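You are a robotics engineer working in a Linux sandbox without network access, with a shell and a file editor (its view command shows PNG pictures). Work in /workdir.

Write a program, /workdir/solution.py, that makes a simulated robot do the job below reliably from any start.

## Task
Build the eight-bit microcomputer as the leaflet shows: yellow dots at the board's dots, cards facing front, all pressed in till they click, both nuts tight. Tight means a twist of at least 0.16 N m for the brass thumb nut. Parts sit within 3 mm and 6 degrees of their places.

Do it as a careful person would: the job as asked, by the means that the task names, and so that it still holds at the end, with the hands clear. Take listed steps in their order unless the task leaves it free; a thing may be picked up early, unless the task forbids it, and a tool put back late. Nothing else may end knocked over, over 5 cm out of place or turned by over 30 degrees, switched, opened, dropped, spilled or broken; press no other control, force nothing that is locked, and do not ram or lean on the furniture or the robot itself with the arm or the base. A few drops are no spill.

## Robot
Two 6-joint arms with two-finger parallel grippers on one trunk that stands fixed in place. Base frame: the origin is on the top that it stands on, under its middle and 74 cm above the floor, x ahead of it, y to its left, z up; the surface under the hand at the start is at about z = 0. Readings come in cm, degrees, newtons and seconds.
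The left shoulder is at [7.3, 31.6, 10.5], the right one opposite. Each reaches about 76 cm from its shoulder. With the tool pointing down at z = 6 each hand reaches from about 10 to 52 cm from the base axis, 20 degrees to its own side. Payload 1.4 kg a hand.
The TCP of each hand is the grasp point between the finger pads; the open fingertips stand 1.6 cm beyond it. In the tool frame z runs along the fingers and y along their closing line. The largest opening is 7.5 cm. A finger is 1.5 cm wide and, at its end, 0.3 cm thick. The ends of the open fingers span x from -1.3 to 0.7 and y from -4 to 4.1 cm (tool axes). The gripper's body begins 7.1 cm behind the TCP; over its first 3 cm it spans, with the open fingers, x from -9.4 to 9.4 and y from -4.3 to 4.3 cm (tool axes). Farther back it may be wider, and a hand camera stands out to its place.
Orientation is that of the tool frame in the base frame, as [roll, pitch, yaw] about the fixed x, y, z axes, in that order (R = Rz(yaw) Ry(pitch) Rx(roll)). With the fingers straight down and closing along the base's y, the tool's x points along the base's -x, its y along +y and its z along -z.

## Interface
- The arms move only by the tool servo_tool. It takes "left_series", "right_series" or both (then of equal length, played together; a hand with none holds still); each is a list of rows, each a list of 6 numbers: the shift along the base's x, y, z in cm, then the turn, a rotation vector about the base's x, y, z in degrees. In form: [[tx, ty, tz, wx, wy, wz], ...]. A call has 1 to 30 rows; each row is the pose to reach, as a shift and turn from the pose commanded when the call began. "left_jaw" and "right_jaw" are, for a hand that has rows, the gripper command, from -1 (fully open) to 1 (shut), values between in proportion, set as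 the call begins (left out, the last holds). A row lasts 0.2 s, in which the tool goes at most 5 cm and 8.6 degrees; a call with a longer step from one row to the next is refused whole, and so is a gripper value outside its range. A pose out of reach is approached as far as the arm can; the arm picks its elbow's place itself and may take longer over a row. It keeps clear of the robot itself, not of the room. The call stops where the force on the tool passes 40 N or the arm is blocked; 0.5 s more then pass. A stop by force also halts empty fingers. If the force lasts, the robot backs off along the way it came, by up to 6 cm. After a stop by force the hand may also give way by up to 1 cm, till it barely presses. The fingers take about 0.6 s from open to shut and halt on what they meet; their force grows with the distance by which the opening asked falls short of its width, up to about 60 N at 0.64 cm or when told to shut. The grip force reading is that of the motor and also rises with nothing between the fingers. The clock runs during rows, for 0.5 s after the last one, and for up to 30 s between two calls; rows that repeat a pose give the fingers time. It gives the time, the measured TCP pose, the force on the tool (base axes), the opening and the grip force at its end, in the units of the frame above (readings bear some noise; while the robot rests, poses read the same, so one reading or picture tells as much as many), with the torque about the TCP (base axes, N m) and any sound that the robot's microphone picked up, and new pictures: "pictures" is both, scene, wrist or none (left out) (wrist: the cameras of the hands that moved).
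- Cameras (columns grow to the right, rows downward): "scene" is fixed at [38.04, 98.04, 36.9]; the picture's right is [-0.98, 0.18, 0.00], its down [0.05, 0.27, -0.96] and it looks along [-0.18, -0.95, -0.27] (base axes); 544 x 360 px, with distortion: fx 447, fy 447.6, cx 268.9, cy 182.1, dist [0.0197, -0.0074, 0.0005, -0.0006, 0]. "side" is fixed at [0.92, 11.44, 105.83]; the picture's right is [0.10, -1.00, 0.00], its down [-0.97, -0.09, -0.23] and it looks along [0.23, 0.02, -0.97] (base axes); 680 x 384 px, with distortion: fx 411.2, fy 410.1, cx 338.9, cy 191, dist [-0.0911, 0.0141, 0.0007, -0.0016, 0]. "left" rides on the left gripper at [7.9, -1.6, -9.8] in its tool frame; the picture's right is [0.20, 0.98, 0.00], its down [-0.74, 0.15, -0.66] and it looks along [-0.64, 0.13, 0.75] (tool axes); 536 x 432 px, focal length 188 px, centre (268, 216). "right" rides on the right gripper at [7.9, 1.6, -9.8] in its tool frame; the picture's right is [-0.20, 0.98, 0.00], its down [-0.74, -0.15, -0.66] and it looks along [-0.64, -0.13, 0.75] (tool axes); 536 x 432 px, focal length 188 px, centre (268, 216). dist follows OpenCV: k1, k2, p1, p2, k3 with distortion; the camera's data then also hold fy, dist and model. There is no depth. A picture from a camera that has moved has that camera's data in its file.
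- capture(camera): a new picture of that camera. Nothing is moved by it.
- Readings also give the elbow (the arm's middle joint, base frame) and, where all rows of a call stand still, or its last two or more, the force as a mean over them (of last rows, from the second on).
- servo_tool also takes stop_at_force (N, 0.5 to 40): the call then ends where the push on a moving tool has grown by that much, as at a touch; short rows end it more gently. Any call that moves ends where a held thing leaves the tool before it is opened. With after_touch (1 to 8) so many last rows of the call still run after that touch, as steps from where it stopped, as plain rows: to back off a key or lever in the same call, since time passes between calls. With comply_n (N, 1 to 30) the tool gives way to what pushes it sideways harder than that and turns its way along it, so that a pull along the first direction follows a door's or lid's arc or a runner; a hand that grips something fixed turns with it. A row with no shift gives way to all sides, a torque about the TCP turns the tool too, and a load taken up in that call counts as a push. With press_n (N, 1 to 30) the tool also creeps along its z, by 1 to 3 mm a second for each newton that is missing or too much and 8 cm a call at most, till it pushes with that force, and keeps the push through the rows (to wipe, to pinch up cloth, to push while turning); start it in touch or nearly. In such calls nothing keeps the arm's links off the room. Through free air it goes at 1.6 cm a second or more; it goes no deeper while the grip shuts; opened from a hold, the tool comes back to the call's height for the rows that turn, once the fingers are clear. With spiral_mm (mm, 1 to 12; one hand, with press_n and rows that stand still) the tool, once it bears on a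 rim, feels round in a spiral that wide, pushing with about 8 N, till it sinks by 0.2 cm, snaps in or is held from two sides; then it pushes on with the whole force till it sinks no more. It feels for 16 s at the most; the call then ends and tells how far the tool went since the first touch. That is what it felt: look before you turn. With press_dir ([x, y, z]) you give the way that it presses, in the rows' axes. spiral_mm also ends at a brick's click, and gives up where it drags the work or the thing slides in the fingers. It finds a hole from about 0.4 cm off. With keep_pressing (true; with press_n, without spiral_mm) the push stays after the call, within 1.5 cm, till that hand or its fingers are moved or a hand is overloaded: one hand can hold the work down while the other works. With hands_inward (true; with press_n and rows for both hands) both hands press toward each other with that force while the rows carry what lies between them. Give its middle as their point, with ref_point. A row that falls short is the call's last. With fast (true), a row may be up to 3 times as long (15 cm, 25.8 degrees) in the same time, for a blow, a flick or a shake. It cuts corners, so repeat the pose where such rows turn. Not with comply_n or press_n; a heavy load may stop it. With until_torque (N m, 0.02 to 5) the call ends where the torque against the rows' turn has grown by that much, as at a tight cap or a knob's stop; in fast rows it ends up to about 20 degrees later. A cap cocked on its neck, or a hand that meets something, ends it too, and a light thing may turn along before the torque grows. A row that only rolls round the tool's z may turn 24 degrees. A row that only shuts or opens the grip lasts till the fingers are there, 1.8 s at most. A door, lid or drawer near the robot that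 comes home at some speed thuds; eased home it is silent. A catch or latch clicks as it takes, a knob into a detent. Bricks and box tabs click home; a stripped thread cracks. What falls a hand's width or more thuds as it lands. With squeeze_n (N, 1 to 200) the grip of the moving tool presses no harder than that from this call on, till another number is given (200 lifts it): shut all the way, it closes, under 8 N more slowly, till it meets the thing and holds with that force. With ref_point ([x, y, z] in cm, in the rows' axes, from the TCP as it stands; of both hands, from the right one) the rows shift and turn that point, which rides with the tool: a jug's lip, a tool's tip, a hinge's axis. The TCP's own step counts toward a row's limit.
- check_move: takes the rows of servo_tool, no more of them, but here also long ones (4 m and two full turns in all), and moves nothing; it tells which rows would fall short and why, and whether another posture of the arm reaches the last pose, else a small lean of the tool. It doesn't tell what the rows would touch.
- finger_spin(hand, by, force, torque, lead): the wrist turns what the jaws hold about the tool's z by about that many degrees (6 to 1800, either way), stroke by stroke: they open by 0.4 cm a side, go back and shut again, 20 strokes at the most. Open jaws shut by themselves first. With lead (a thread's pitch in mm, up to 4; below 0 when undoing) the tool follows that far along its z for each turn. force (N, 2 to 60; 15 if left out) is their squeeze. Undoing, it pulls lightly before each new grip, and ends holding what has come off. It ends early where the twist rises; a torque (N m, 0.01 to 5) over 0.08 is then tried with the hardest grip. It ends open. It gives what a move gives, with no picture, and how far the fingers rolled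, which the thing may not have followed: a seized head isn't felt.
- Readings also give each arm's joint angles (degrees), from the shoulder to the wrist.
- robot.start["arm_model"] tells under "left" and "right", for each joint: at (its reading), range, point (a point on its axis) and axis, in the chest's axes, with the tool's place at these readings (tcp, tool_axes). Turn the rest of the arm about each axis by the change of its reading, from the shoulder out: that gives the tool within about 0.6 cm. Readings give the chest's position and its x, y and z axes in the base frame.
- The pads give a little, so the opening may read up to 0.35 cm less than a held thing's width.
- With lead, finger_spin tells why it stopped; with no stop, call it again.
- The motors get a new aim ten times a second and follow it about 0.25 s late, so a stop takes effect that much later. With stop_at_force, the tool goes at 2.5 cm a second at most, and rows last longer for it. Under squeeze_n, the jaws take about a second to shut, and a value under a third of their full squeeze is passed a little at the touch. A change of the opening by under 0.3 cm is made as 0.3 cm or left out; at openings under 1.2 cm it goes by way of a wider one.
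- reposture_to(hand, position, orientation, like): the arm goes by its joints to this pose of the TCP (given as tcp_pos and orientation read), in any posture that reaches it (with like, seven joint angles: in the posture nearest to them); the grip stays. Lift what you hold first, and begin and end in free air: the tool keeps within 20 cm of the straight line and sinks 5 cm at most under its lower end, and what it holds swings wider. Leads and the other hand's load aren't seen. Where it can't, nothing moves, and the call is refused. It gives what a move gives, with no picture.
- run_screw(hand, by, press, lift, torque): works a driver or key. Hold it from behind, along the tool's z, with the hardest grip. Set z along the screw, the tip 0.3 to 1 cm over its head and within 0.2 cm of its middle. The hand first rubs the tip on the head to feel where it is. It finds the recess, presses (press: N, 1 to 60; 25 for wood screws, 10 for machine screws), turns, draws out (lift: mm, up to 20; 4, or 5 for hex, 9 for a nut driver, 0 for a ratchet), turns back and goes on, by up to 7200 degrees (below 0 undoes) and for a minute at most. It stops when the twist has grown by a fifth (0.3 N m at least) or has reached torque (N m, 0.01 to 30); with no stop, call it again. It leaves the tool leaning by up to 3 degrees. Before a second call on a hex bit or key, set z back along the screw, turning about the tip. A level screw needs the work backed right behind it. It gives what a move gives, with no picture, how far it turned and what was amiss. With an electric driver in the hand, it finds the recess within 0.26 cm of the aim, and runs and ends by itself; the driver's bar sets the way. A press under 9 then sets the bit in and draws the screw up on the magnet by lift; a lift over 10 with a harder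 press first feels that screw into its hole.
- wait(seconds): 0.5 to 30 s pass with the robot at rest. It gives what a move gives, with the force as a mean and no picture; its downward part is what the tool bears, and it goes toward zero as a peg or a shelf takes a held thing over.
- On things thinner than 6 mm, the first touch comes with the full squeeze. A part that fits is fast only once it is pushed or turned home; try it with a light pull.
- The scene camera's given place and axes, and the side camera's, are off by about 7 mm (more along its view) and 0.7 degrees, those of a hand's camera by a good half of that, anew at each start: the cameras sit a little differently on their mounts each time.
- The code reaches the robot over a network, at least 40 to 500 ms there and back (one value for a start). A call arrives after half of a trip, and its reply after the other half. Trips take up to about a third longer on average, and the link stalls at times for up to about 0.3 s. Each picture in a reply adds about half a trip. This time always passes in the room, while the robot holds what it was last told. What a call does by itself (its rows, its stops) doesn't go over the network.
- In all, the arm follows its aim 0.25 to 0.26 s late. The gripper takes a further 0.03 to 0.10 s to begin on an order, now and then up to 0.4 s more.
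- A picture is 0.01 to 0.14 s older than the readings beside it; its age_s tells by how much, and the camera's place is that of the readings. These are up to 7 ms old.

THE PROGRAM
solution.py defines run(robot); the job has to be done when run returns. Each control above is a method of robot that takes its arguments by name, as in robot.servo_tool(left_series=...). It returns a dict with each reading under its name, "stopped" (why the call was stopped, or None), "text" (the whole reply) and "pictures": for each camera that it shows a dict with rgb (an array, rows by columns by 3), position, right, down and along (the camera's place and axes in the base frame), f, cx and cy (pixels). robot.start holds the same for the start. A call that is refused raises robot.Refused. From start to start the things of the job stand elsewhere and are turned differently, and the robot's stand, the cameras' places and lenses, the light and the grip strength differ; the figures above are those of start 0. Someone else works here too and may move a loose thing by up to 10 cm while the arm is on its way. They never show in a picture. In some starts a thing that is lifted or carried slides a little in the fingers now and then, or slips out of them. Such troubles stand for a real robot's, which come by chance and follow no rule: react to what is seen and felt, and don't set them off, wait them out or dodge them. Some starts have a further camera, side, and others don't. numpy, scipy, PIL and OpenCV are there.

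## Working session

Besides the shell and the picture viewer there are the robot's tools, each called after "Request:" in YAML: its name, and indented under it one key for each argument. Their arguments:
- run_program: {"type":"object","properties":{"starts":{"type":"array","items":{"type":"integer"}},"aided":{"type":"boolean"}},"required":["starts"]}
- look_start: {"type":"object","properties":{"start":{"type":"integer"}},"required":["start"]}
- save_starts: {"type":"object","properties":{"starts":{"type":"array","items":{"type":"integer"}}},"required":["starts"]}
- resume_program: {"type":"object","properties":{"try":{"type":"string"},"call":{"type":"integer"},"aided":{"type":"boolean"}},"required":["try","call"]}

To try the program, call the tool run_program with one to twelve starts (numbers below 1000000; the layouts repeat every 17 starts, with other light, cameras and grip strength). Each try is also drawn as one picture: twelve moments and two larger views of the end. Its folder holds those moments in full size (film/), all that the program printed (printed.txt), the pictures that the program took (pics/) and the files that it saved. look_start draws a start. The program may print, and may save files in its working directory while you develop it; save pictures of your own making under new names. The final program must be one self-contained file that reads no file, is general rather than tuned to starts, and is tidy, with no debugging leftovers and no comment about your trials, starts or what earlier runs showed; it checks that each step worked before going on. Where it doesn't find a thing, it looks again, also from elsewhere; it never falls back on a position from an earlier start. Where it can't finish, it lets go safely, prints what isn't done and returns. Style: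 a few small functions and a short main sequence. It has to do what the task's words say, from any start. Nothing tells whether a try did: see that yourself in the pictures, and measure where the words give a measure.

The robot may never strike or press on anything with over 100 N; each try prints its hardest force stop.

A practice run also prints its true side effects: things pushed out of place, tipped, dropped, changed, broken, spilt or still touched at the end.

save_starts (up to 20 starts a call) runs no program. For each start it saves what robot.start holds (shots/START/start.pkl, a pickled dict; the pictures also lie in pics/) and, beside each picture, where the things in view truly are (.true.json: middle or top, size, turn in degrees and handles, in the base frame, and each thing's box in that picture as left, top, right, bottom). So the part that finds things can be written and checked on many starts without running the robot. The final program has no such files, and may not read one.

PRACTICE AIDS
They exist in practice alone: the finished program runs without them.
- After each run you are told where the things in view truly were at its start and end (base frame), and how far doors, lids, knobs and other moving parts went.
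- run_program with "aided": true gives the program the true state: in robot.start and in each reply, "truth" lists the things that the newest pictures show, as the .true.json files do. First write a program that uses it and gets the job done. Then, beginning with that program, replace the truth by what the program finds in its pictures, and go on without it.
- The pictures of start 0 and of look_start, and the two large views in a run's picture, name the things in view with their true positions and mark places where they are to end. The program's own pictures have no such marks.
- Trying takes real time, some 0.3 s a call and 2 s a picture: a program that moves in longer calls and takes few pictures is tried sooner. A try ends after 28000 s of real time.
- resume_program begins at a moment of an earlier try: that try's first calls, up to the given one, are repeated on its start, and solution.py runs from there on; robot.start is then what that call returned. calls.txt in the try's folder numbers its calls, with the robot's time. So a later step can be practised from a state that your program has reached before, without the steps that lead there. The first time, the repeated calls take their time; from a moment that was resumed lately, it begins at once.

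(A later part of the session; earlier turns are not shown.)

```bash
cd /workdir; cat src/e_bench.py src/f_survey.py
```

```text
# ---------------------------------------------------------------- the bench: where things are, and ways between them

HAND = np.vstack([grid(np.linspace(-9.4, 9.4, 9), np.linspace(-4.3, 4.3, 5), [-7.1, -10]),
                  grid([-9.4, -4.4, 1], [-6, 6], [-11, -15]), grid([10.5], [-3, 3], [-9, -12])])
BODY = np.array([[[-9.4, -4.3, -15]], [[9.4, 4.3, -7.1]]])
PARKED = {"left": np.array([45, -3, 93, 80, 90, 0.0]), "right": np.array([-45, -3, 93, 80, 90, 0.0])}
# The least quality of a stand's fit, the least worth of a part's, and the quality that is good enough to learn from.
SEEN, FAINT, CLEAR = {"board": 0.22, "tray": 0.17, "rack": 0.15}, {"chip": 0.11, "card": 0.13, "nut": 0.11, "bar": 0.12}, 0.28
Fit = namedtuple("Fit", "worth quality pose")


def best(fits):
    return max(fits, key=lambda fit: fit.worth, default=Fit(0, 0, None))


class Bench:
    """The arms and the things of the job."""

    def __init__(self, robot):
        # A Kalman filter's state: ten errors of each arm, then x, y and yaw of each stand.
        self.state = np.zeros(29)
        self.spread = np.diag(np.array(([2.5] * 6 + [1, 1, 3, 3]) * 2 + [30] * 9) ** 2.0)
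        self.arms = [Arm(robot, side, self.state[10 * k:10 * k + 10]) for k, side in enumerate(SHOULDERS)]
        self.board, self.tray, self.parts = make_board(), make_tray(), make_parts()
        self.rack = Rack([part for part in self.parts if part.kind == "card"])
        self.stands = [self.board, self.tray, self.rack]

    def learn(self, arm, stand, seen):
        """Refines an arm's errors from a stand, which lies flat on the table, as its camera saw it."""
        a, s = 10 * (arm.side == "right") + np.arange(10), 20 + 3 * self.stands.index(stand) + np.arange(3)

        def miss(state):
            tool = chain(arm.side, arm.read + arm.skew(arm.read, state[a]))[-1]
            return split(inv(tool) @ flat(*state[s]) @ inv(arm.mount @ seen))

        T = arm.camera @ seen
        self.spread[s, s] += [0.003, 0.003, 0.02]
        for _ in range(2):
            J = np.zeros((6, 29))
            for k in np.r_[a, s]:
                J[:, k] = (miss(self.state + 0.01 * np.eye(29)[k]) - miss(self.state)) / 0.01
            total = J @ self.spread @ J.T + np.diag([0.2, 0.2, 0.2, 0.6, 0.6, 0.6]) ** 2
            error = miss(self.state)
            if error @ inv(total) @ error < 40 and self.spread[s[0], s[0]] < 100:
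                break
            self.state[s], self.spread[s], self.spread[:, s] = [*T[:2, 3], yaw_of(T)], 0, 0
            self.spread[s, s] = 99
        else:
            return
        gain = self.spread @ J.T @ inv(total)
        self.state -= gain @ error
        self.spread -= gain @ J @ self.spread

    def known(self):
        return [thing for thing in self.stands + self.parts if thing.local is not None]

    def distance(self, points, skip=()):
        """How far points are from the robot's post and shoulders and from all known things but these."""
        shoulders = [np.maximum(norm(points[:, :2] - at[:2], axis=1) - 4.5, points[:, 2] - 15) for at in SHOULDERS.values()]
        things = [thing.distance(points) for thing in self.known() if thing not in skip]
        return np.min([norm(points[:, :2], axis=1) - 2] + shoulders + things, 0)

    def scene(self, thing, T):
        """The model of a thing at T with the parts on it, among the other things."""
        own, others = list(thing.solids), []
        for other in self.known():
            if other.host is thing:
                own += moved(other.solids, other.local)
            elif other is not thing and norm(other.pose[:3, 3] - T[:3, 3]) < 22:
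                others += moved(other.solids, inv(T) @ other.pose)
        return Model(own, thing.step, others)

    def sight(self, arm, thing, places, slack, tries=1, ground=TABLE, reaches=WIDE, pivot=np.eye(4)):
        """Fits of a thing to the arm's picture, from those of the places where its colours agree best."""
        hidden = arm.hidden(moved(arm.held.solids, arm.held.local) if arm.held not in (None, thing) else [])
        poses, fits = inv(arm.camera) @ places, []
        ends = np.hstack([places[:, :2] @ [*corner, 1] for corner in (thing.lows.min(0), thing.highs.max(0))])
        scores = thing.likeness(arm.image, hidden, poses, ground)
        if thing is self.tray:
            scores *= np.mean([part.likeness(arm.image, hidden, poses @ part.local, None, 0.4)
                               for part in self.parts if part.host is thing] or [1], 0)
        for k in promising(scores, ends, tries, 5 * thing.step):
            T, quality = track(arm.image, hidden, self.scene(thing, places[k]), poses[k], slack, reaches, pivot)
            fits.append(Fit(thing.likeness(arm.image, hidden, T[None], ground)[0] * quality ** 0.5, quality, arm.camera @ T))
        return fits

    def see_stand(self, arm, stand, reach=0):
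        """Fits a stand to the arm's picture. With reach, it may be that far off, and the arm's errors are learnt."""
        slack, pivot = np.array([0.4, 0.4, 0.3, 0.7, 0.7, 1]) * (4 if reach else 1), inv(stand.pose) @ pose(arm.pose[:3, 3])
        fits = [fit._replace(worth=1.15 * fit.worth) for fit in self.sight(arm, stand, stand.pose[None], slack, pivot=pivot)]
        for far, tries in ((reach, 3), (0, 1), (1.2, 6), (2.5 * reach, 8)) if reach else ():
            places = around(stand.pose, far, 0.6, steps(1.5 * far, 4))
            fits += self.sight(arm, stand, places, slack, tries, reaches=WIDEST, pivot=pivot)
            fits = [fit for fit in fits if fit.quality > SEEN[stand.name] + 0.08 * (norm((fit.pose - stand.pose)[:3, 3]) > 2)]
            if best(fits).quality > CLEAR:
                break
        fit = best(fits)
        if fit.quality < SEEN[stand.name]:
            return False
        seen = inv(arm.camera) @ fit.pose
        if reach and fit.quality > CLEAR:
            self.learn(arm, stand, seen)
        stand.put(arm.camera @ seen)
        return True

    def see_part(self, arm, part, reach=0, rise=0.003):
        """Fits a part at rest to the arm's picture. It may be off by reach, and by rise in its height."""
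        slack, ground = part.slack(rise), {None: TABLE, self.tray: BEIGE}.get(part.host)
        turns = [0] if part.kind == "nut" else steps(5 + 5 * reach, 2 if part.kind == "bar" else 5)
        if reach and part.kind == "chip":
            turns = np.r_[turns, turns + 180]
        reaches = WIDE if reach and part.kind == "bar" else NARROW
        fits = self.sight(arm, part, part.pose[None], slack, 1, ground, reaches)
        fits += self.sight(arm, part, around(part.pose, reach or 0.45, 0.15, turns), slack, 3, ground, reaches)
        if part.kind in ("chip", "nut"):
            marked = cv2.dilate(yellow(arm.image), np.ones((9, 9), np.uint8))
            fits = [fit for fit in fits if norm(split(inv(part.pose) @ fit.pose) / [1, 1, 1, 9, 9, 9]) < 1.2
                    or sample(marked, pixels(apply(inv(arm.camera) @ fit.pose, [[part.mark]])))]
        fit = best(fit for fit in fits if fit.quality > 0.13)
        if fit.worth > FAINT[part.kind]:
            part.put(fit.pose, part.host)
        return fit.worth > FAINT[part.kind]

    def see_held(self, arm):
        """Fits the held part where it may have slid between the pads. A card, seen edge-on, tells nothing."""
        part, slack = arm.held, (0.3, 0.02, 0.003, 0.03, 0.03, 0.3)
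        if part.kind != "card":
            pads = part.pads()
            slides = part.pose @ pads @ flat(steps(1, 0.1), 0) @ inv(pads)
            stays, moves = (best(self.sight(arm, part, places, slack, 2, None, NARROW, pads)) for places in (part.pose[None], slides))
            fit = moves if moves.worth > 1.15 * stays.worth else stays
            if fit.quality > 0.15:
                part.put(fit.pose, arm)

    def clearance(self, arm, q, gap, skip=()):
        """How far the hand, and what it holds, would stay from everything else at these joint readings."""
        tool = arm.tool_at(q)
        load = [apply(arm.held.local, arm.held.model.points[::5])] if arm.held else []
        points = apply(tool, np.vstack([HAND, finger_points(gap), *load]))
        before_leaflet = (52 + 0.5 * points[:, 2] - points[:, 0])[points[:, 2] > 3]
        peaks = [outside(apply(inv(tool) @ thing.pose, thing.peaks), *BODY).min() for thing in self.known() if thing is not arm.held]
        return min(points[:, 2].min(), points[:len(HAND), 2].min() - 3, before_leaflet.min(),
                   self.distance(points, [arm.held, *skip]).min(), *peaks)

    def rise(self, arm, q, level):
        """A way straight up till the lowest point is at that level, leaning the hand where the wrist ends."""
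        tool = arm.tool_at(q)
        foot = (tool @ arm.held.local)[:3, 3] if arm.held else apply(tool, FINGERTIP)
        axis, path, lean = apply(flat(0, 0, q[0]), [0, 1, 0]), [q], 0
        for height in np.linspace(0, level - foot[2], int(max(level - foot[2], 0) / 1.5) + 2)[1:] * (level > foot[2]):
            for lean in sorted(np.arange(-60, 61, 2), key=lambda a: abs(a - lean)):
                q = arm.solve(up(height) @ pose(foot, axis * lean) @ pose(-foot) @ tool)
                if room(q) > 1.5:
                    path.append(q)
                    break
        return path

    def make_way(self, arm=None):
        """Parks every arm but this one."""
        for other in self.arms:
            if other is not arm and np.abs(other.read - PARKED[other.side]).max() > 8:
                other.travel(self.way(other, PARKED[other.side]))

    def travel(self, arm, goal):
        self.make_way(arm)
        arm.travel(self.way(arm, goal))

    def way(self, arm, goal):
        """The lowest way to joint readings that is clear."""
        ways = []
        enough = min(1.5, *(self.clearance(arm, q, arm.gap) - 0.3 for q in (arm.read, goal)))
        for level in (0, 4, 6.5, 9.5, 12, 15, 19):
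            out, home = self.rise(arm, arm.read, level), self.rise(arm, goal, level)[::-1]
            path = out[1:] + arm.between(out[-1], home[0], 2) + home[1:]
            ways.append((min(self.clearance(arm, q, arm.gap) for q in path), path))
            if ways[-1][0] >= enough:
                break
        clear, path = max(ways, key=lambda way: way[0])
        if clear < min(enough, 0.3):
            raise Setback("no clear way for the %s arm" % arm.side)
        return path


# ---------------------------------------------------------------- finding things

# A thing is plainly there if its fit has that worth or, where a glare spoils its colours, that quality.
PLAIN = {"board": (0.22, CLEAR), "tray": (0.34, 1), "rack": (0.17, 1), "bar": (0.29, 0.5)}
ROUGH = (2, 2, 1.5, 3, 3, 5)
OVER_TRAY = [(0, -6, 0), (0, 6, 0), (-4, 10, 0), (4, -10, 0), (4, 10, 0), (-4, -10, 0), (0, 0, 0)]


def look_from(bench, arm, T):
    """Takes a picture with the tool at T; the result is the arm as it stood then."""
    bench.travel(arm, np.clip(arm.solve(T), LOWEST + 2, HIGHEST - 2))
    arm.snap()
    return copy(arm)


def look_around(bench, arm):
    return [look_from(bench, arm, flat(*SHOULDERS[arm.side][:2], swing * np.sign(SHOULDERS[arm.side][1])) @ pose([21, 0, 17], [0, 170, 0]))
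            for swing in (-75, -40, -5, 30)]


def look_toward(bench, point, height=17, aside=0):
    """Takes a picture with the nearer arm that has a point in the middle of its free rows."""
    arm = min(bench.arms, key=lambda arm: norm(point[:2] - SHOULDERS[arm.side][:2]))
    x, y = point[:2] - SHOULDERS[arm.side][:2]
    stances = grid(np.arange(19, 39, 1.5), [height, height - 4], range(165, 201, 5))
    tools = flat(*SHOULDERS[arm.side][:2], np.degrees(np.arctan2(y, x)) + aside) @ [
        pose([radius, 0, z], [0, pitch, 0]) for radius, z, pitch in stances]
    rows = pixels(inv(tools @ arm.mount)[:, :3] @ [*point, 1])[:, 1]
    costs = np.abs(rows - 125) + 5 * (height - stances[:, 1]) + 0.5 * np.abs(stances[:, 2] - 170) + 0.2 * arm.strain(tools, 0)
    for T in tools[np.argsort(costs)]:
        if bench.clearance(arm, arm.solve(T), arm.gap) > 1.5:
            return look_from(bench, arm, T)
    raise Setback("the %s arm finds no place to look from" % arm.side)


def in_view(view, places, within=44):
    seen = apply(inv(view.camera), places[:, :3, 3])
    return (np.abs(pixels(seen) - [268, 130]) < [268, 145]).all(1) & (norm(seen, axis=1) < within) & (seen[:, 2] > 5)


def guesses(bench, thing, views):
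    """Where the views suggest that a stand or the bar lies, the likeliest place first."""
    spots = grid(np.arange(5, 56, 1.2), np.arange(-50, 66, 1.2), [0.3])
    spots = spots[bench.distance(spots, [thing] + [part for part in bench.parts if part.host is thing]) > 0]
    places = flat(spots[:, :1], spots[:, 1:2], np.arange(0, 360 if thing is bench.board else 180, 7.5)).reshape(-1, 4, 4)
    scores = np.zeros(len(places))
    for view in views:
        seen = np.flatnonzero(in_view(view, places))
        alike = thing.likeness(view.image, view.hidden(), inv(view.camera) @ places[seen], TABLE, 0.6)
        if thing not in bench.stands:
            alike = by_edges(bench, view, thing, places[seen], alike)
        scores[seen] = np.maximum(scores[seen], alike)
    return places[promising(scores, places[:, :2, 3], 3, 9)]


def by_edges(bench, view, thing, places, alike):
    """Colour alone does not tell the bar from other pale strips, so the best places are rated by their edges too."""
    scores = np.zeros(len(places))
    for k in promising(alike, places[:, :2, 3], 20, 2.5):
        scores[k] = best(bench.sight(view, thing, places[k:k + 1], (2, 2, 0.5, 1, 1, 5))).worth
    return scores


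def sort_cards(view, rack, inertia=0):
    """Tells by their colours in which slots the cards stand; with inertia, only a plain view moves them."""
    cards = [card for card in rack.cards if card.host in (None, rack)]
    scores = np.log(rack.tabs(view.image, view.hidden(), inv(view.camera) @ rack.pose[None])[..., 0])
    if inertia:
        scores += inertia * (np.abs(rack.slots[:, 1, 3] - [[card.local[1, 3]] for card in cards]) < 1)
    for card, slot in zip(cards, linear_sum_assignment(-scores)[1]):
        card.host, card.local = rack, rack.slots[slot]


def line_up(bench, view, guess):
    """The rack's best fit about a guess that may be out by a slot; the cards are sorted to suit it."""
    rack, fits = bench.rack, []
    for T in guess @ flat(0, [0, -4.2, 4.2]):
        for _ in range(2):
            rack.put(T)
            sort_cards(view, rack)
            fits += bench.sight(view, rack, around(T, 1.2, 0.6, steps(4, 4)), ROUGH, reaches=WIDEST)
            T = fits[-1].pose
    rack.put(best(fits).pose)
    sort_cards(view, rack)
    return best(fits)


def facing(view, card):
    """Evidence that a card's chips are on the side where they are thought to be; below 0 if they are on the other."""
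    T = inv(view.camera) @ card.pose
    eye = unit(inv(T)[:3, 3] - [0, 0, 4])
    uv = pixels(apply(T, grid([-2.9, 2.9], [0.2 * np.sign(eye[1])], [3.8, 5.6])))[None]
    if not 0.35 < abs(eye[1]) < 0.8 or card.colour[0] < 100 or sample(view.hidden(), uv).any() or (uv < 0).any():
        return 0
    chips, bare = tones(sample(view.image, uv))[0].reshape(2, 2, 3).transpose(1, 0, 2)
    return -eye[1] * (norm(bare - chips, axis=1).mean() - 0.35)


def confirm(bench, thing, guess):
    """Looks closely at a guess, again where that puts the thing elsewhere; true if it is plainly there."""
    worth, quality = PLAIN[thing.name]
    for _ in range(3):
        view = look_toward(bench, guess[:3, 3])
        places = around(guess, 9, 0.75, steps(174 if thing is bench.board else 90, 6))
        unread = thing is bench.rack and thing.home is None
        if unread:
            thing.put(places[thing.likeness(view.image, view.hidden(), inv(view.camera) @ places).argmax()])
            sort_cards(view, thing)
        fit = best(bench.sight(view, thing, places, ROUGH, 5, reaches=WIDEST)
                   + bench.sight(view, thing, around(guess, 2.25, 0.75, steps(12, 6)), ROUGH, 3, reaches=WIDEST))
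        if unread:
            fit = line_up(bench, view, flat(*fit.pose[:2, 3], yaw_of(fit.pose)))
        if fit.worth < worth / 2:
            break
        near = norm(fit.pose[:2, 3] - guess[:2, 3]) < 4
        guess = flat(*fit.pose[:2, 3], yaw_of(fit.pose))
        if near and (fit.worth > worth or fit.quality > quality):
            thing.put(fit.pose if thing in bench.stands else guess)
            if thing in bench.stands:
                bench.see_stand(view, thing, 1)
            return True
    return False


def find(bench, thing, views=()):
    """Finds a stand or the bar: where it last was, else by these views, else by new ones along the table."""
    if thing.local is None or not confirm(bench, thing, thing.pose):
        for x in (None, 15, 29, 43):
            if x:
                views = [look_toward(bench, np.array([x, y, 0])) for y in range(48, -49, -16)]
            if any(confirm(bench, thing, guess) for guess in guesses(bench, thing, views)):
                return
        raise Setback("the %s is not to be seen" % thing.name)


def read_rack(bench, views):
    """Finds out which way the cards face and where each of them stands."""
    rack, evidence = bench.rack, 0
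    for aside in (0, 20, -20, 35, -35):
        views = [view for view in views if in_view(view, rack.pose[None])[0]] + [look_toward(bench, rack.pose[:3, 3], 15, aside)]
        if not aside:
            line_up(bench, views[-1], rack.pose)
        for view in views:
            if bench.see_stand(view, rack, 3):
                evidence += sum(facing(view, card) for card in rack.cards)
        if abs(evidence) > 0.4:
            break
        views = []
    if evidence < 0:
        rack.put(rack.pose @ flat(0, 0, 180))
        for card in rack.cards:
            card.local = pose(-2 * card.local[:3, 3] * [1, 1, 0]) @ card.local


def yellow_patches(view):
    """The rays to a picture's yellow patches, among which are the chips' dots and the nuts."""
    _, _, sizes, centres = cv2.connectedComponentsWithStats(yellow(view.image) & (1 - view.hidden()))
    uv = centres[1:][sizes[1:, cv2.CC_STAT_AREA] > 3]
    return np.c_[(uv - CENTRE) / FOCAL, np.ones(len(uv))]


def beneath(bench, view, ray, height):
    """What bears a thing whose top, at that height, lies on a ray; and the frame on it under that point."""
    for host, level in ((bench.tray, TRAY_FLOOR), (bench.board, SOCKET_TOP - 0.2), (None, 0)):
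        frame = host.pose if host else pose()
        camera = inv(frame) @ view.camera
        eye, way = camera[:3, 3], camera[:3, :3] @ ray
        point = eye + way * (level + height - eye[2]) / min(way[2], -0.01)
        if host is None or (np.abs(point) < host.highs[0])[:2].all():
            return host, frame @ flat(*point[:2], 0, level)


def candidates(bench, view, parts, middle):
    """For each yellow patch about the middle that no known thing explains: its host, and each part's best fit there."""
    known = [part for part in bench.parts if part.local is not None and part not in parts]
    for ray in yellow_patches(view):
        host, T = beneath(bench, view, ray, 1)
        if norm(T[:2, 3] - middle[:2]) < 13 and all(other.distance(apply(T, [[0, 0, 1]]))[0] > 0.7 for other in known):
            fits = []
            for part in parts:
                foot = beneath(bench, view, ray, part.mark[2])[1]
                turned = around(foot, 0.8, 0.2, np.arange(0, 1 if part.kind == "nut" else 360, 9))
                places = np.vstack([turned @ flat(*-top.mean(0)[:2]) for _, top, _ in part.solids[1:]])
                fits.append(best(bench.sight(view, part, places, part.slack(0.003 if host is bench.tray else 0.3),
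                                             12 if part.width < 2.1 else 3, host.colour if host else TABLE, NARROW)))
            yield host, T, fits


def find_loose(bench, parts, points):
    """Looks at these points till each of the chips and nuts is plainly seen at a patch of its own."""
    spots, worths, places = [], np.zeros((len(parts), 200)), {}
    for count, point in enumerate(points):
        view = look_toward(bench, point, 12)
        for stand in (bench.board, bench.tray):
            if stand.distance([point])[0] < 8:
                bench.see_stand(view, stand, 3)
        for host, T, fits in candidates(bench, view, parts, point):
            spots.append(T[:2, 3])
            column = np.argmax(norm(spots - T[:2, 3], axis=1) < 2.5)
            for row, fit in enumerate(fits):
                if fit.worth > worths[row, column]:
                    worths[row, column], places[row, column] = fit.worth, (host, inv(host.pose) @ fit.pose if host else fit.pose)
        chosen = list(zip(*linear_sum_assignment(-worths)))
        if min(worths[key] for key in chosen) > (0.27 - 0.02 * count if count < len(points) - 1 else 0.13):
            for part, key in zip(parts, chosen):
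                part.host, part.local = places[key]
            return
    raise Setback("the %s is not to be seen" % parts[min(chosen, key=lambda key: worths[key])[0]].name)


def survey(bench):
    views = []
    for arm in bench.arms:
        arm.resync()
        arm.travel(bench.rise(arm, arm.read, 15.5))
    for arm in bench.arms:
        own = look_around(bench, arm)
        arm.calibrate(own)
        views += own
    for thing in bench.stands + [part for part in bench.parts if part.kind == "bar"]:
        find(bench, thing, views)
    for view in views:
        for stand in bench.stands:
            if in_view(view, stand.pose[None], 38)[0]:
                bench.see_stand(view, stand, 3)
    read_rack(bench, views)
    bench.rack.home = bench.rack.pose
    find_loose(bench, [part for part in bench.parts if part.kind in ("chip", "nut")], apply(bench.tray.pose, OVER_TRAY))
```

```bash
cd /workdir; cat src/g_skills.py
```

```text
# ---------------------------------------------------------------- picking and placing

TILTS = [tilt for tilt in range(-45, 46, 5) if tilt]


def hindrance(bench, arm, part, T):
    """What it costs to have the open hand round a part at the tool pose T; endless if something is in its way."""
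    mates = [card for card in bench.rack.cards if card.host is part.host is bench.rack]
    if bench.clearance(arm, arm.solve(up(0.3) @ T), part.width + 1.2, [part, *mates]) < 0.1:
        return np.inf
    bench.make_way(arm)
    return arm.hindrance(T)


def free_spots(bench, part):
    """Poses on the table, between the arms, where a part may be set down."""
    spots = flat(*grid(np.arange(17, 45, 3), np.arange(-18, 28, 3), range(0, 360, 30)).T)
    outline = part.model.points[::9] * [1, 1, 0] + [0, 0, 0.5]
    return [T for T in spots if norm(T[:2, 3] - SHOULDERS["left"][:2]) > 16 and bench.distance(apply(T, outline), [part]).min() > 2.5]


def swivels(bench, card):
    """Poses to which a card may be turned together with its rack, which must stay near its own place."""
    rack, poses = bench.rack, []
    for T in around(card.pose, 0, 1, steps(21, 7)):
        after = T @ inv(card.local)
        change = split(inv(rack.home) @ after)
        if norm(change[:2]) < 3.5 and abs(change[5]) < 23 and bench.distance(apply(after, rack.model.points), [rack, *rack.cards]).min() > 0.5:
            poses.append(T)
    return poses


def patch(T):
    return tuple(T[:2, 3] // 6)


def plan(bench, part):
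    """The arm and grasp for a part, and where it goes: None for its seat, or a spot to take it anew."""
    spots = swivels(bench, part) if part.host is bench.rack else [] if part.kind == "card" else free_spots(bench, part)
    places = np.array([part.pose, *(bench.board.pose @ part.seat @ flat(0, 0, part.turns)), *spots, part.pose])
    seats, between = slice(1, 1 + len(part.turns)), slice(1 + len(part.turns), None)
    detour = (60 if part.kind == "card" else 25) + 0.1 * norm(places[between, :2, 3] - part.pose[:2, 3], axis=1)
    detour += [15 * part.failed[patch(T)] for T in places[between]]
    keys = list(product(bench.arms, part.yaws, (1.5, 5, -4) if part.kind == "bar" else (0,), TILTS))
    holds = [(arm, hold(part.height, yaw, tilt, back)) for arm, yaw, back, tilt in keys]
    effort = np.array([abs(tilt) * (0.5 + abs(tilt) / 40) + 10 * (abs(back) > 2) + 6 * part.failed[arm, yaw, back, tilt]
                       for arm, yaw, back, tilt in keys])
    costs, checked = np.array([arm.strain(places @ grasp, max(2.5, part.depth + 1.5)) for arm, grasp in holds]), set()
    while True:
        take, give = effort + costs[:, 0], costs[:, seats].min(1)
        there, onward = take[:, None] + costs[:, between], (effort + give)[:, None] + costs[:, between]
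        via = there.min(0) + onward.min(0) + detour
        first = last = np.argmin(take + give)
        if (take + give)[first] <= via.min():
            stop = []
        else:
            stop = [between.start + via.argmin()]
            first, last = there[:, via.argmin()].argmin(), onward[:, via.argmin()].argmin()
        legs = [(first, 0), (last, 1 + costs[last, seats].argmin())] + [(k, place) for k in (first, last) for place in stop]
        if max(costs[leg] for leg in legs) == np.inf:
            raise Setback("no arm can bring the %s to its place" % part.name)
        if checked.issuperset(legs):
            part.chosen = keys[max(first - 1, 0):first + 2] + [patch(places[place]) for place in stop]
            return *holds[first], places[stop[0]] if stop else None
        k, place = next(leg for leg in legs if leg not in checked)
        checked.add((k, place))
        costs[k, place] += hindrance(bench, holds[k][0], part, places[place] @ holds[k][1])


def easiest(bench, arm, part, T, lift):
    """Of the ways in which the held part may lie at T, the one that suits the arm best; a nut needs room to turn on."""
    spins = flat(0, 0, part.turns)
    tools = T @ spins @ inv(part.local)
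    strains = arm.strain(tools, lift)
    cramped = [bench.clearance(arm, arm.solve(up(lift) @ tool), arm.gap) < 0.3 for tool in tools]
    onward = np.cumprod([np.roll(strains, k) < np.inf for k in range(9 if part.kind == "nut" else 1)], 0).sum(0)
    return spins[np.argmin(strains + 0.05 * np.abs(joints_for(arm.side, tools)[:, 5]) + 99 * np.array(cramped) - 3 * onward)]


def hover(bench, arm, T, height):
    foot = (T @ arm.held.local)[2, 3] if arm.held else apply(T, FINGERTIP)[2]
    bench.travel(arm, bench.rise(arm, arm.solve(T), foot + height)[-1])


def correct_height(arm, part, rise):
    """Puts a part higher or lower, on the line along which the arm's camera saw it."""
    way = part.pose[:3, 3] - arm.camera[:3, 3]
    part.put(pose(way * rise / way[2]) @ part.pose, part.host)


def look_at(bench, arm, part, reach=0, afresh=True):
    """Takes a picture and fits a part at rest, after its stand. A card is where its stand puts it."""
    arm.snap()
    seen = afresh and part.host and bench.see_stand(arm, part.host, reach)
    if part.kind != "card":
        doubt = 0.5 if part.kind == "bar" and afresh else 0.3 if part.host is bench.board else 0.003
        seen = bench.see_part(arm, part, reach * (0.4 if seen else 0.8), doubt)
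    elif seen and reach and part.host is bench.rack:
        sort_cards(arm, bench.rack, 0.3)
    if not seen:
        raise Setback("the %s is not where it should be" % part.name)


def opening(bench, part, T):
    """The gap that leaves the fingers, at the tool pose T, as much room from a part as from what is beside it."""
    for spare in np.arange(2.4, 5.7, 0.2):
        if bench.distance(apply(up(-0.2) @ T, finger_points(part.width + spare)), [part]).min() < 0.1:
            break
    return part.width + spare / 2


def approach(bench, arm, part, grasp):
    """Brings the open fingers over a part; false if it lies so differently that the grasp may no longer suit."""
    hover(bench, arm, part.pose @ grasp, 4)
    arm.jaws(opening(bench, part, part.pose @ grasp))
    before = part.pose
    look_at(bench, arm, part, 3)
    change = split(inv(before) @ part.pose)
    return norm(change[:3]) < 2.5 and norm(change[3:]) < 15


def feel_ground(arm, part):
    """Touches the ground on both sides of a part, which tells its height better than a picture."""
    arm.lower(part.top + 1)
    error = arm.lowest() - part.pose[2, 3]
    if abs(error) > (1.2 if part.host is None else 0.8):
        raise Setback("the fingers don't meet the ground beside the %s" % part.name)
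    correct_height(arm, part, error)


def grip(bench, arm, part, grasp):
    """Steers the open fingers round a part and shuts them."""
    def offset():
        return split(inv(part.pose @ grasp @ pose(FINGERTIP)) @ arm.pose @ pose(FINGERTIP))

    over, grounded = part.top - part.height + 0.3, part.host is None or part.host is bench.tray and part.height < 0.9
    arm.go(up(over + 0.9) @ part.pose @ grasp)
    look_at(bench, arm, part)
    arm.settle(up(over) @ part.pose @ grasp, FINGERTIP, 0.2)
    if grounded:
        feel_ground(arm, part)
    for _ in range(3):
        arm.settle(part.pose @ grasp, FINGERTIP, 0.08)
        look_at(bench, arm, part, afresh=not grounded)
        if norm(offset()[:3]) < 0.15:
            break
    arm.push(0)
    arm.jaws(0, 30 if part.kind == "chip" else 60)
    if abs(arm.gap - part.width) > 0.3:
        raise Setback("the fingers missed the %s" % part.name)
    off = offset() * [1, 0, 1, 0, 1, 0]
    part.put(arm.pose @ inv(grasp @ pose(FINGERTIP) @ pose(off[:3], off[3:]) @ pose(-FINGERTIP)), arm)
    arm.held = part


def let_go(bench, arm, host):
    part = arm.held
    arm.push(0)
    arm.held = None
    part.put(part.pose, host)
    arm.jaws(opening(bench, part, arm.pose))
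    arm.go(up(part.top - part.height + 1.1) @ arm.pose, 1)


def set_down(bench, arm, host, spot):
    """Sets the held part down at a pose on a stand, or on the table; a card is felt into its groove."""
    part, height = arm.held, max(0.6, arm.held.depth + 0.3)
    spot = spot @ easiest(bench, arm, part, host.pose @ spot if host else spot, 2.5)

    def place():
        return host.pose @ spot if host else spot

    hover(bench, arm, place() @ inv(part.local), 2.5)
    for aside in sorted(steps(0.3, 0.075), key=abs):
        if host:
            arm.snap()
            bench.see_stand(arm, host, 0 if aside else 3)
        arm.settle(place() @ pose([0, aside, height]) @ inv(part.local), part.local[:3, 3], 0.1)
        arm.lower(height + 0.8)
        if part.kind != "card" or (part.pose - place())[2, 3] < 0.4:
            break
        arm.go(up(0.8) @ arm.pose, 1)
    let_go(bench, arm, host)
    part.local = spot if part.kind == "card" else flat(*part.local[:2, 3], yaw_of(part.local), spot[2, 3])


def swivel(bench, arm, slot, spot):
    """Turns the rack a little by the card that the hand grips in it."""
    card = arm.held
    arm.go(spot @ inv(card.local), 0.5)
    bench.rack.put(card.pose @ inv(slot))
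    let_go(bench, arm, bench.rack)
    card.local = slot


def pick_up(bench, arm, part):
    """Lifts a gripped part; one that can't be drawn from its seat is fast."""
    host, place = part.source
    try:
        arm.go(up(1.5) @ arm.pose, 1)
    except Slip:
        part.fast |= host is bench.board and norm((place - part.seat)[:2, 3]) < 0.4
        raise


def fetch(bench, part):
    """Gets a part into a hand that can fit it, by way of a better place if need be."""
    for count in range(6):
        arm, grasp, spot = plan(bench, part)
        if not approach(bench, arm, part, grasp) or not count and arm.hindrance(part.pose @ grasp):
            continue
        part.source = part.host, part.local
        grip(bench, arm, part, grasp)
        if part.fast:
            return let_go(bench, arm, bench.board)
        if spot is not None and part.source[0] is bench.rack:
            swivel(bench, arm, part.source[1], pose(part.pose[:3, 3] - spot[:3, 3]) @ spot)
            continue
        pick_up(bench, arm, part)
        if spot is None:
            return
        set_down(bench, arm, None, spot)
    raise Setback("the %s can't be handed over" % part.name)
```

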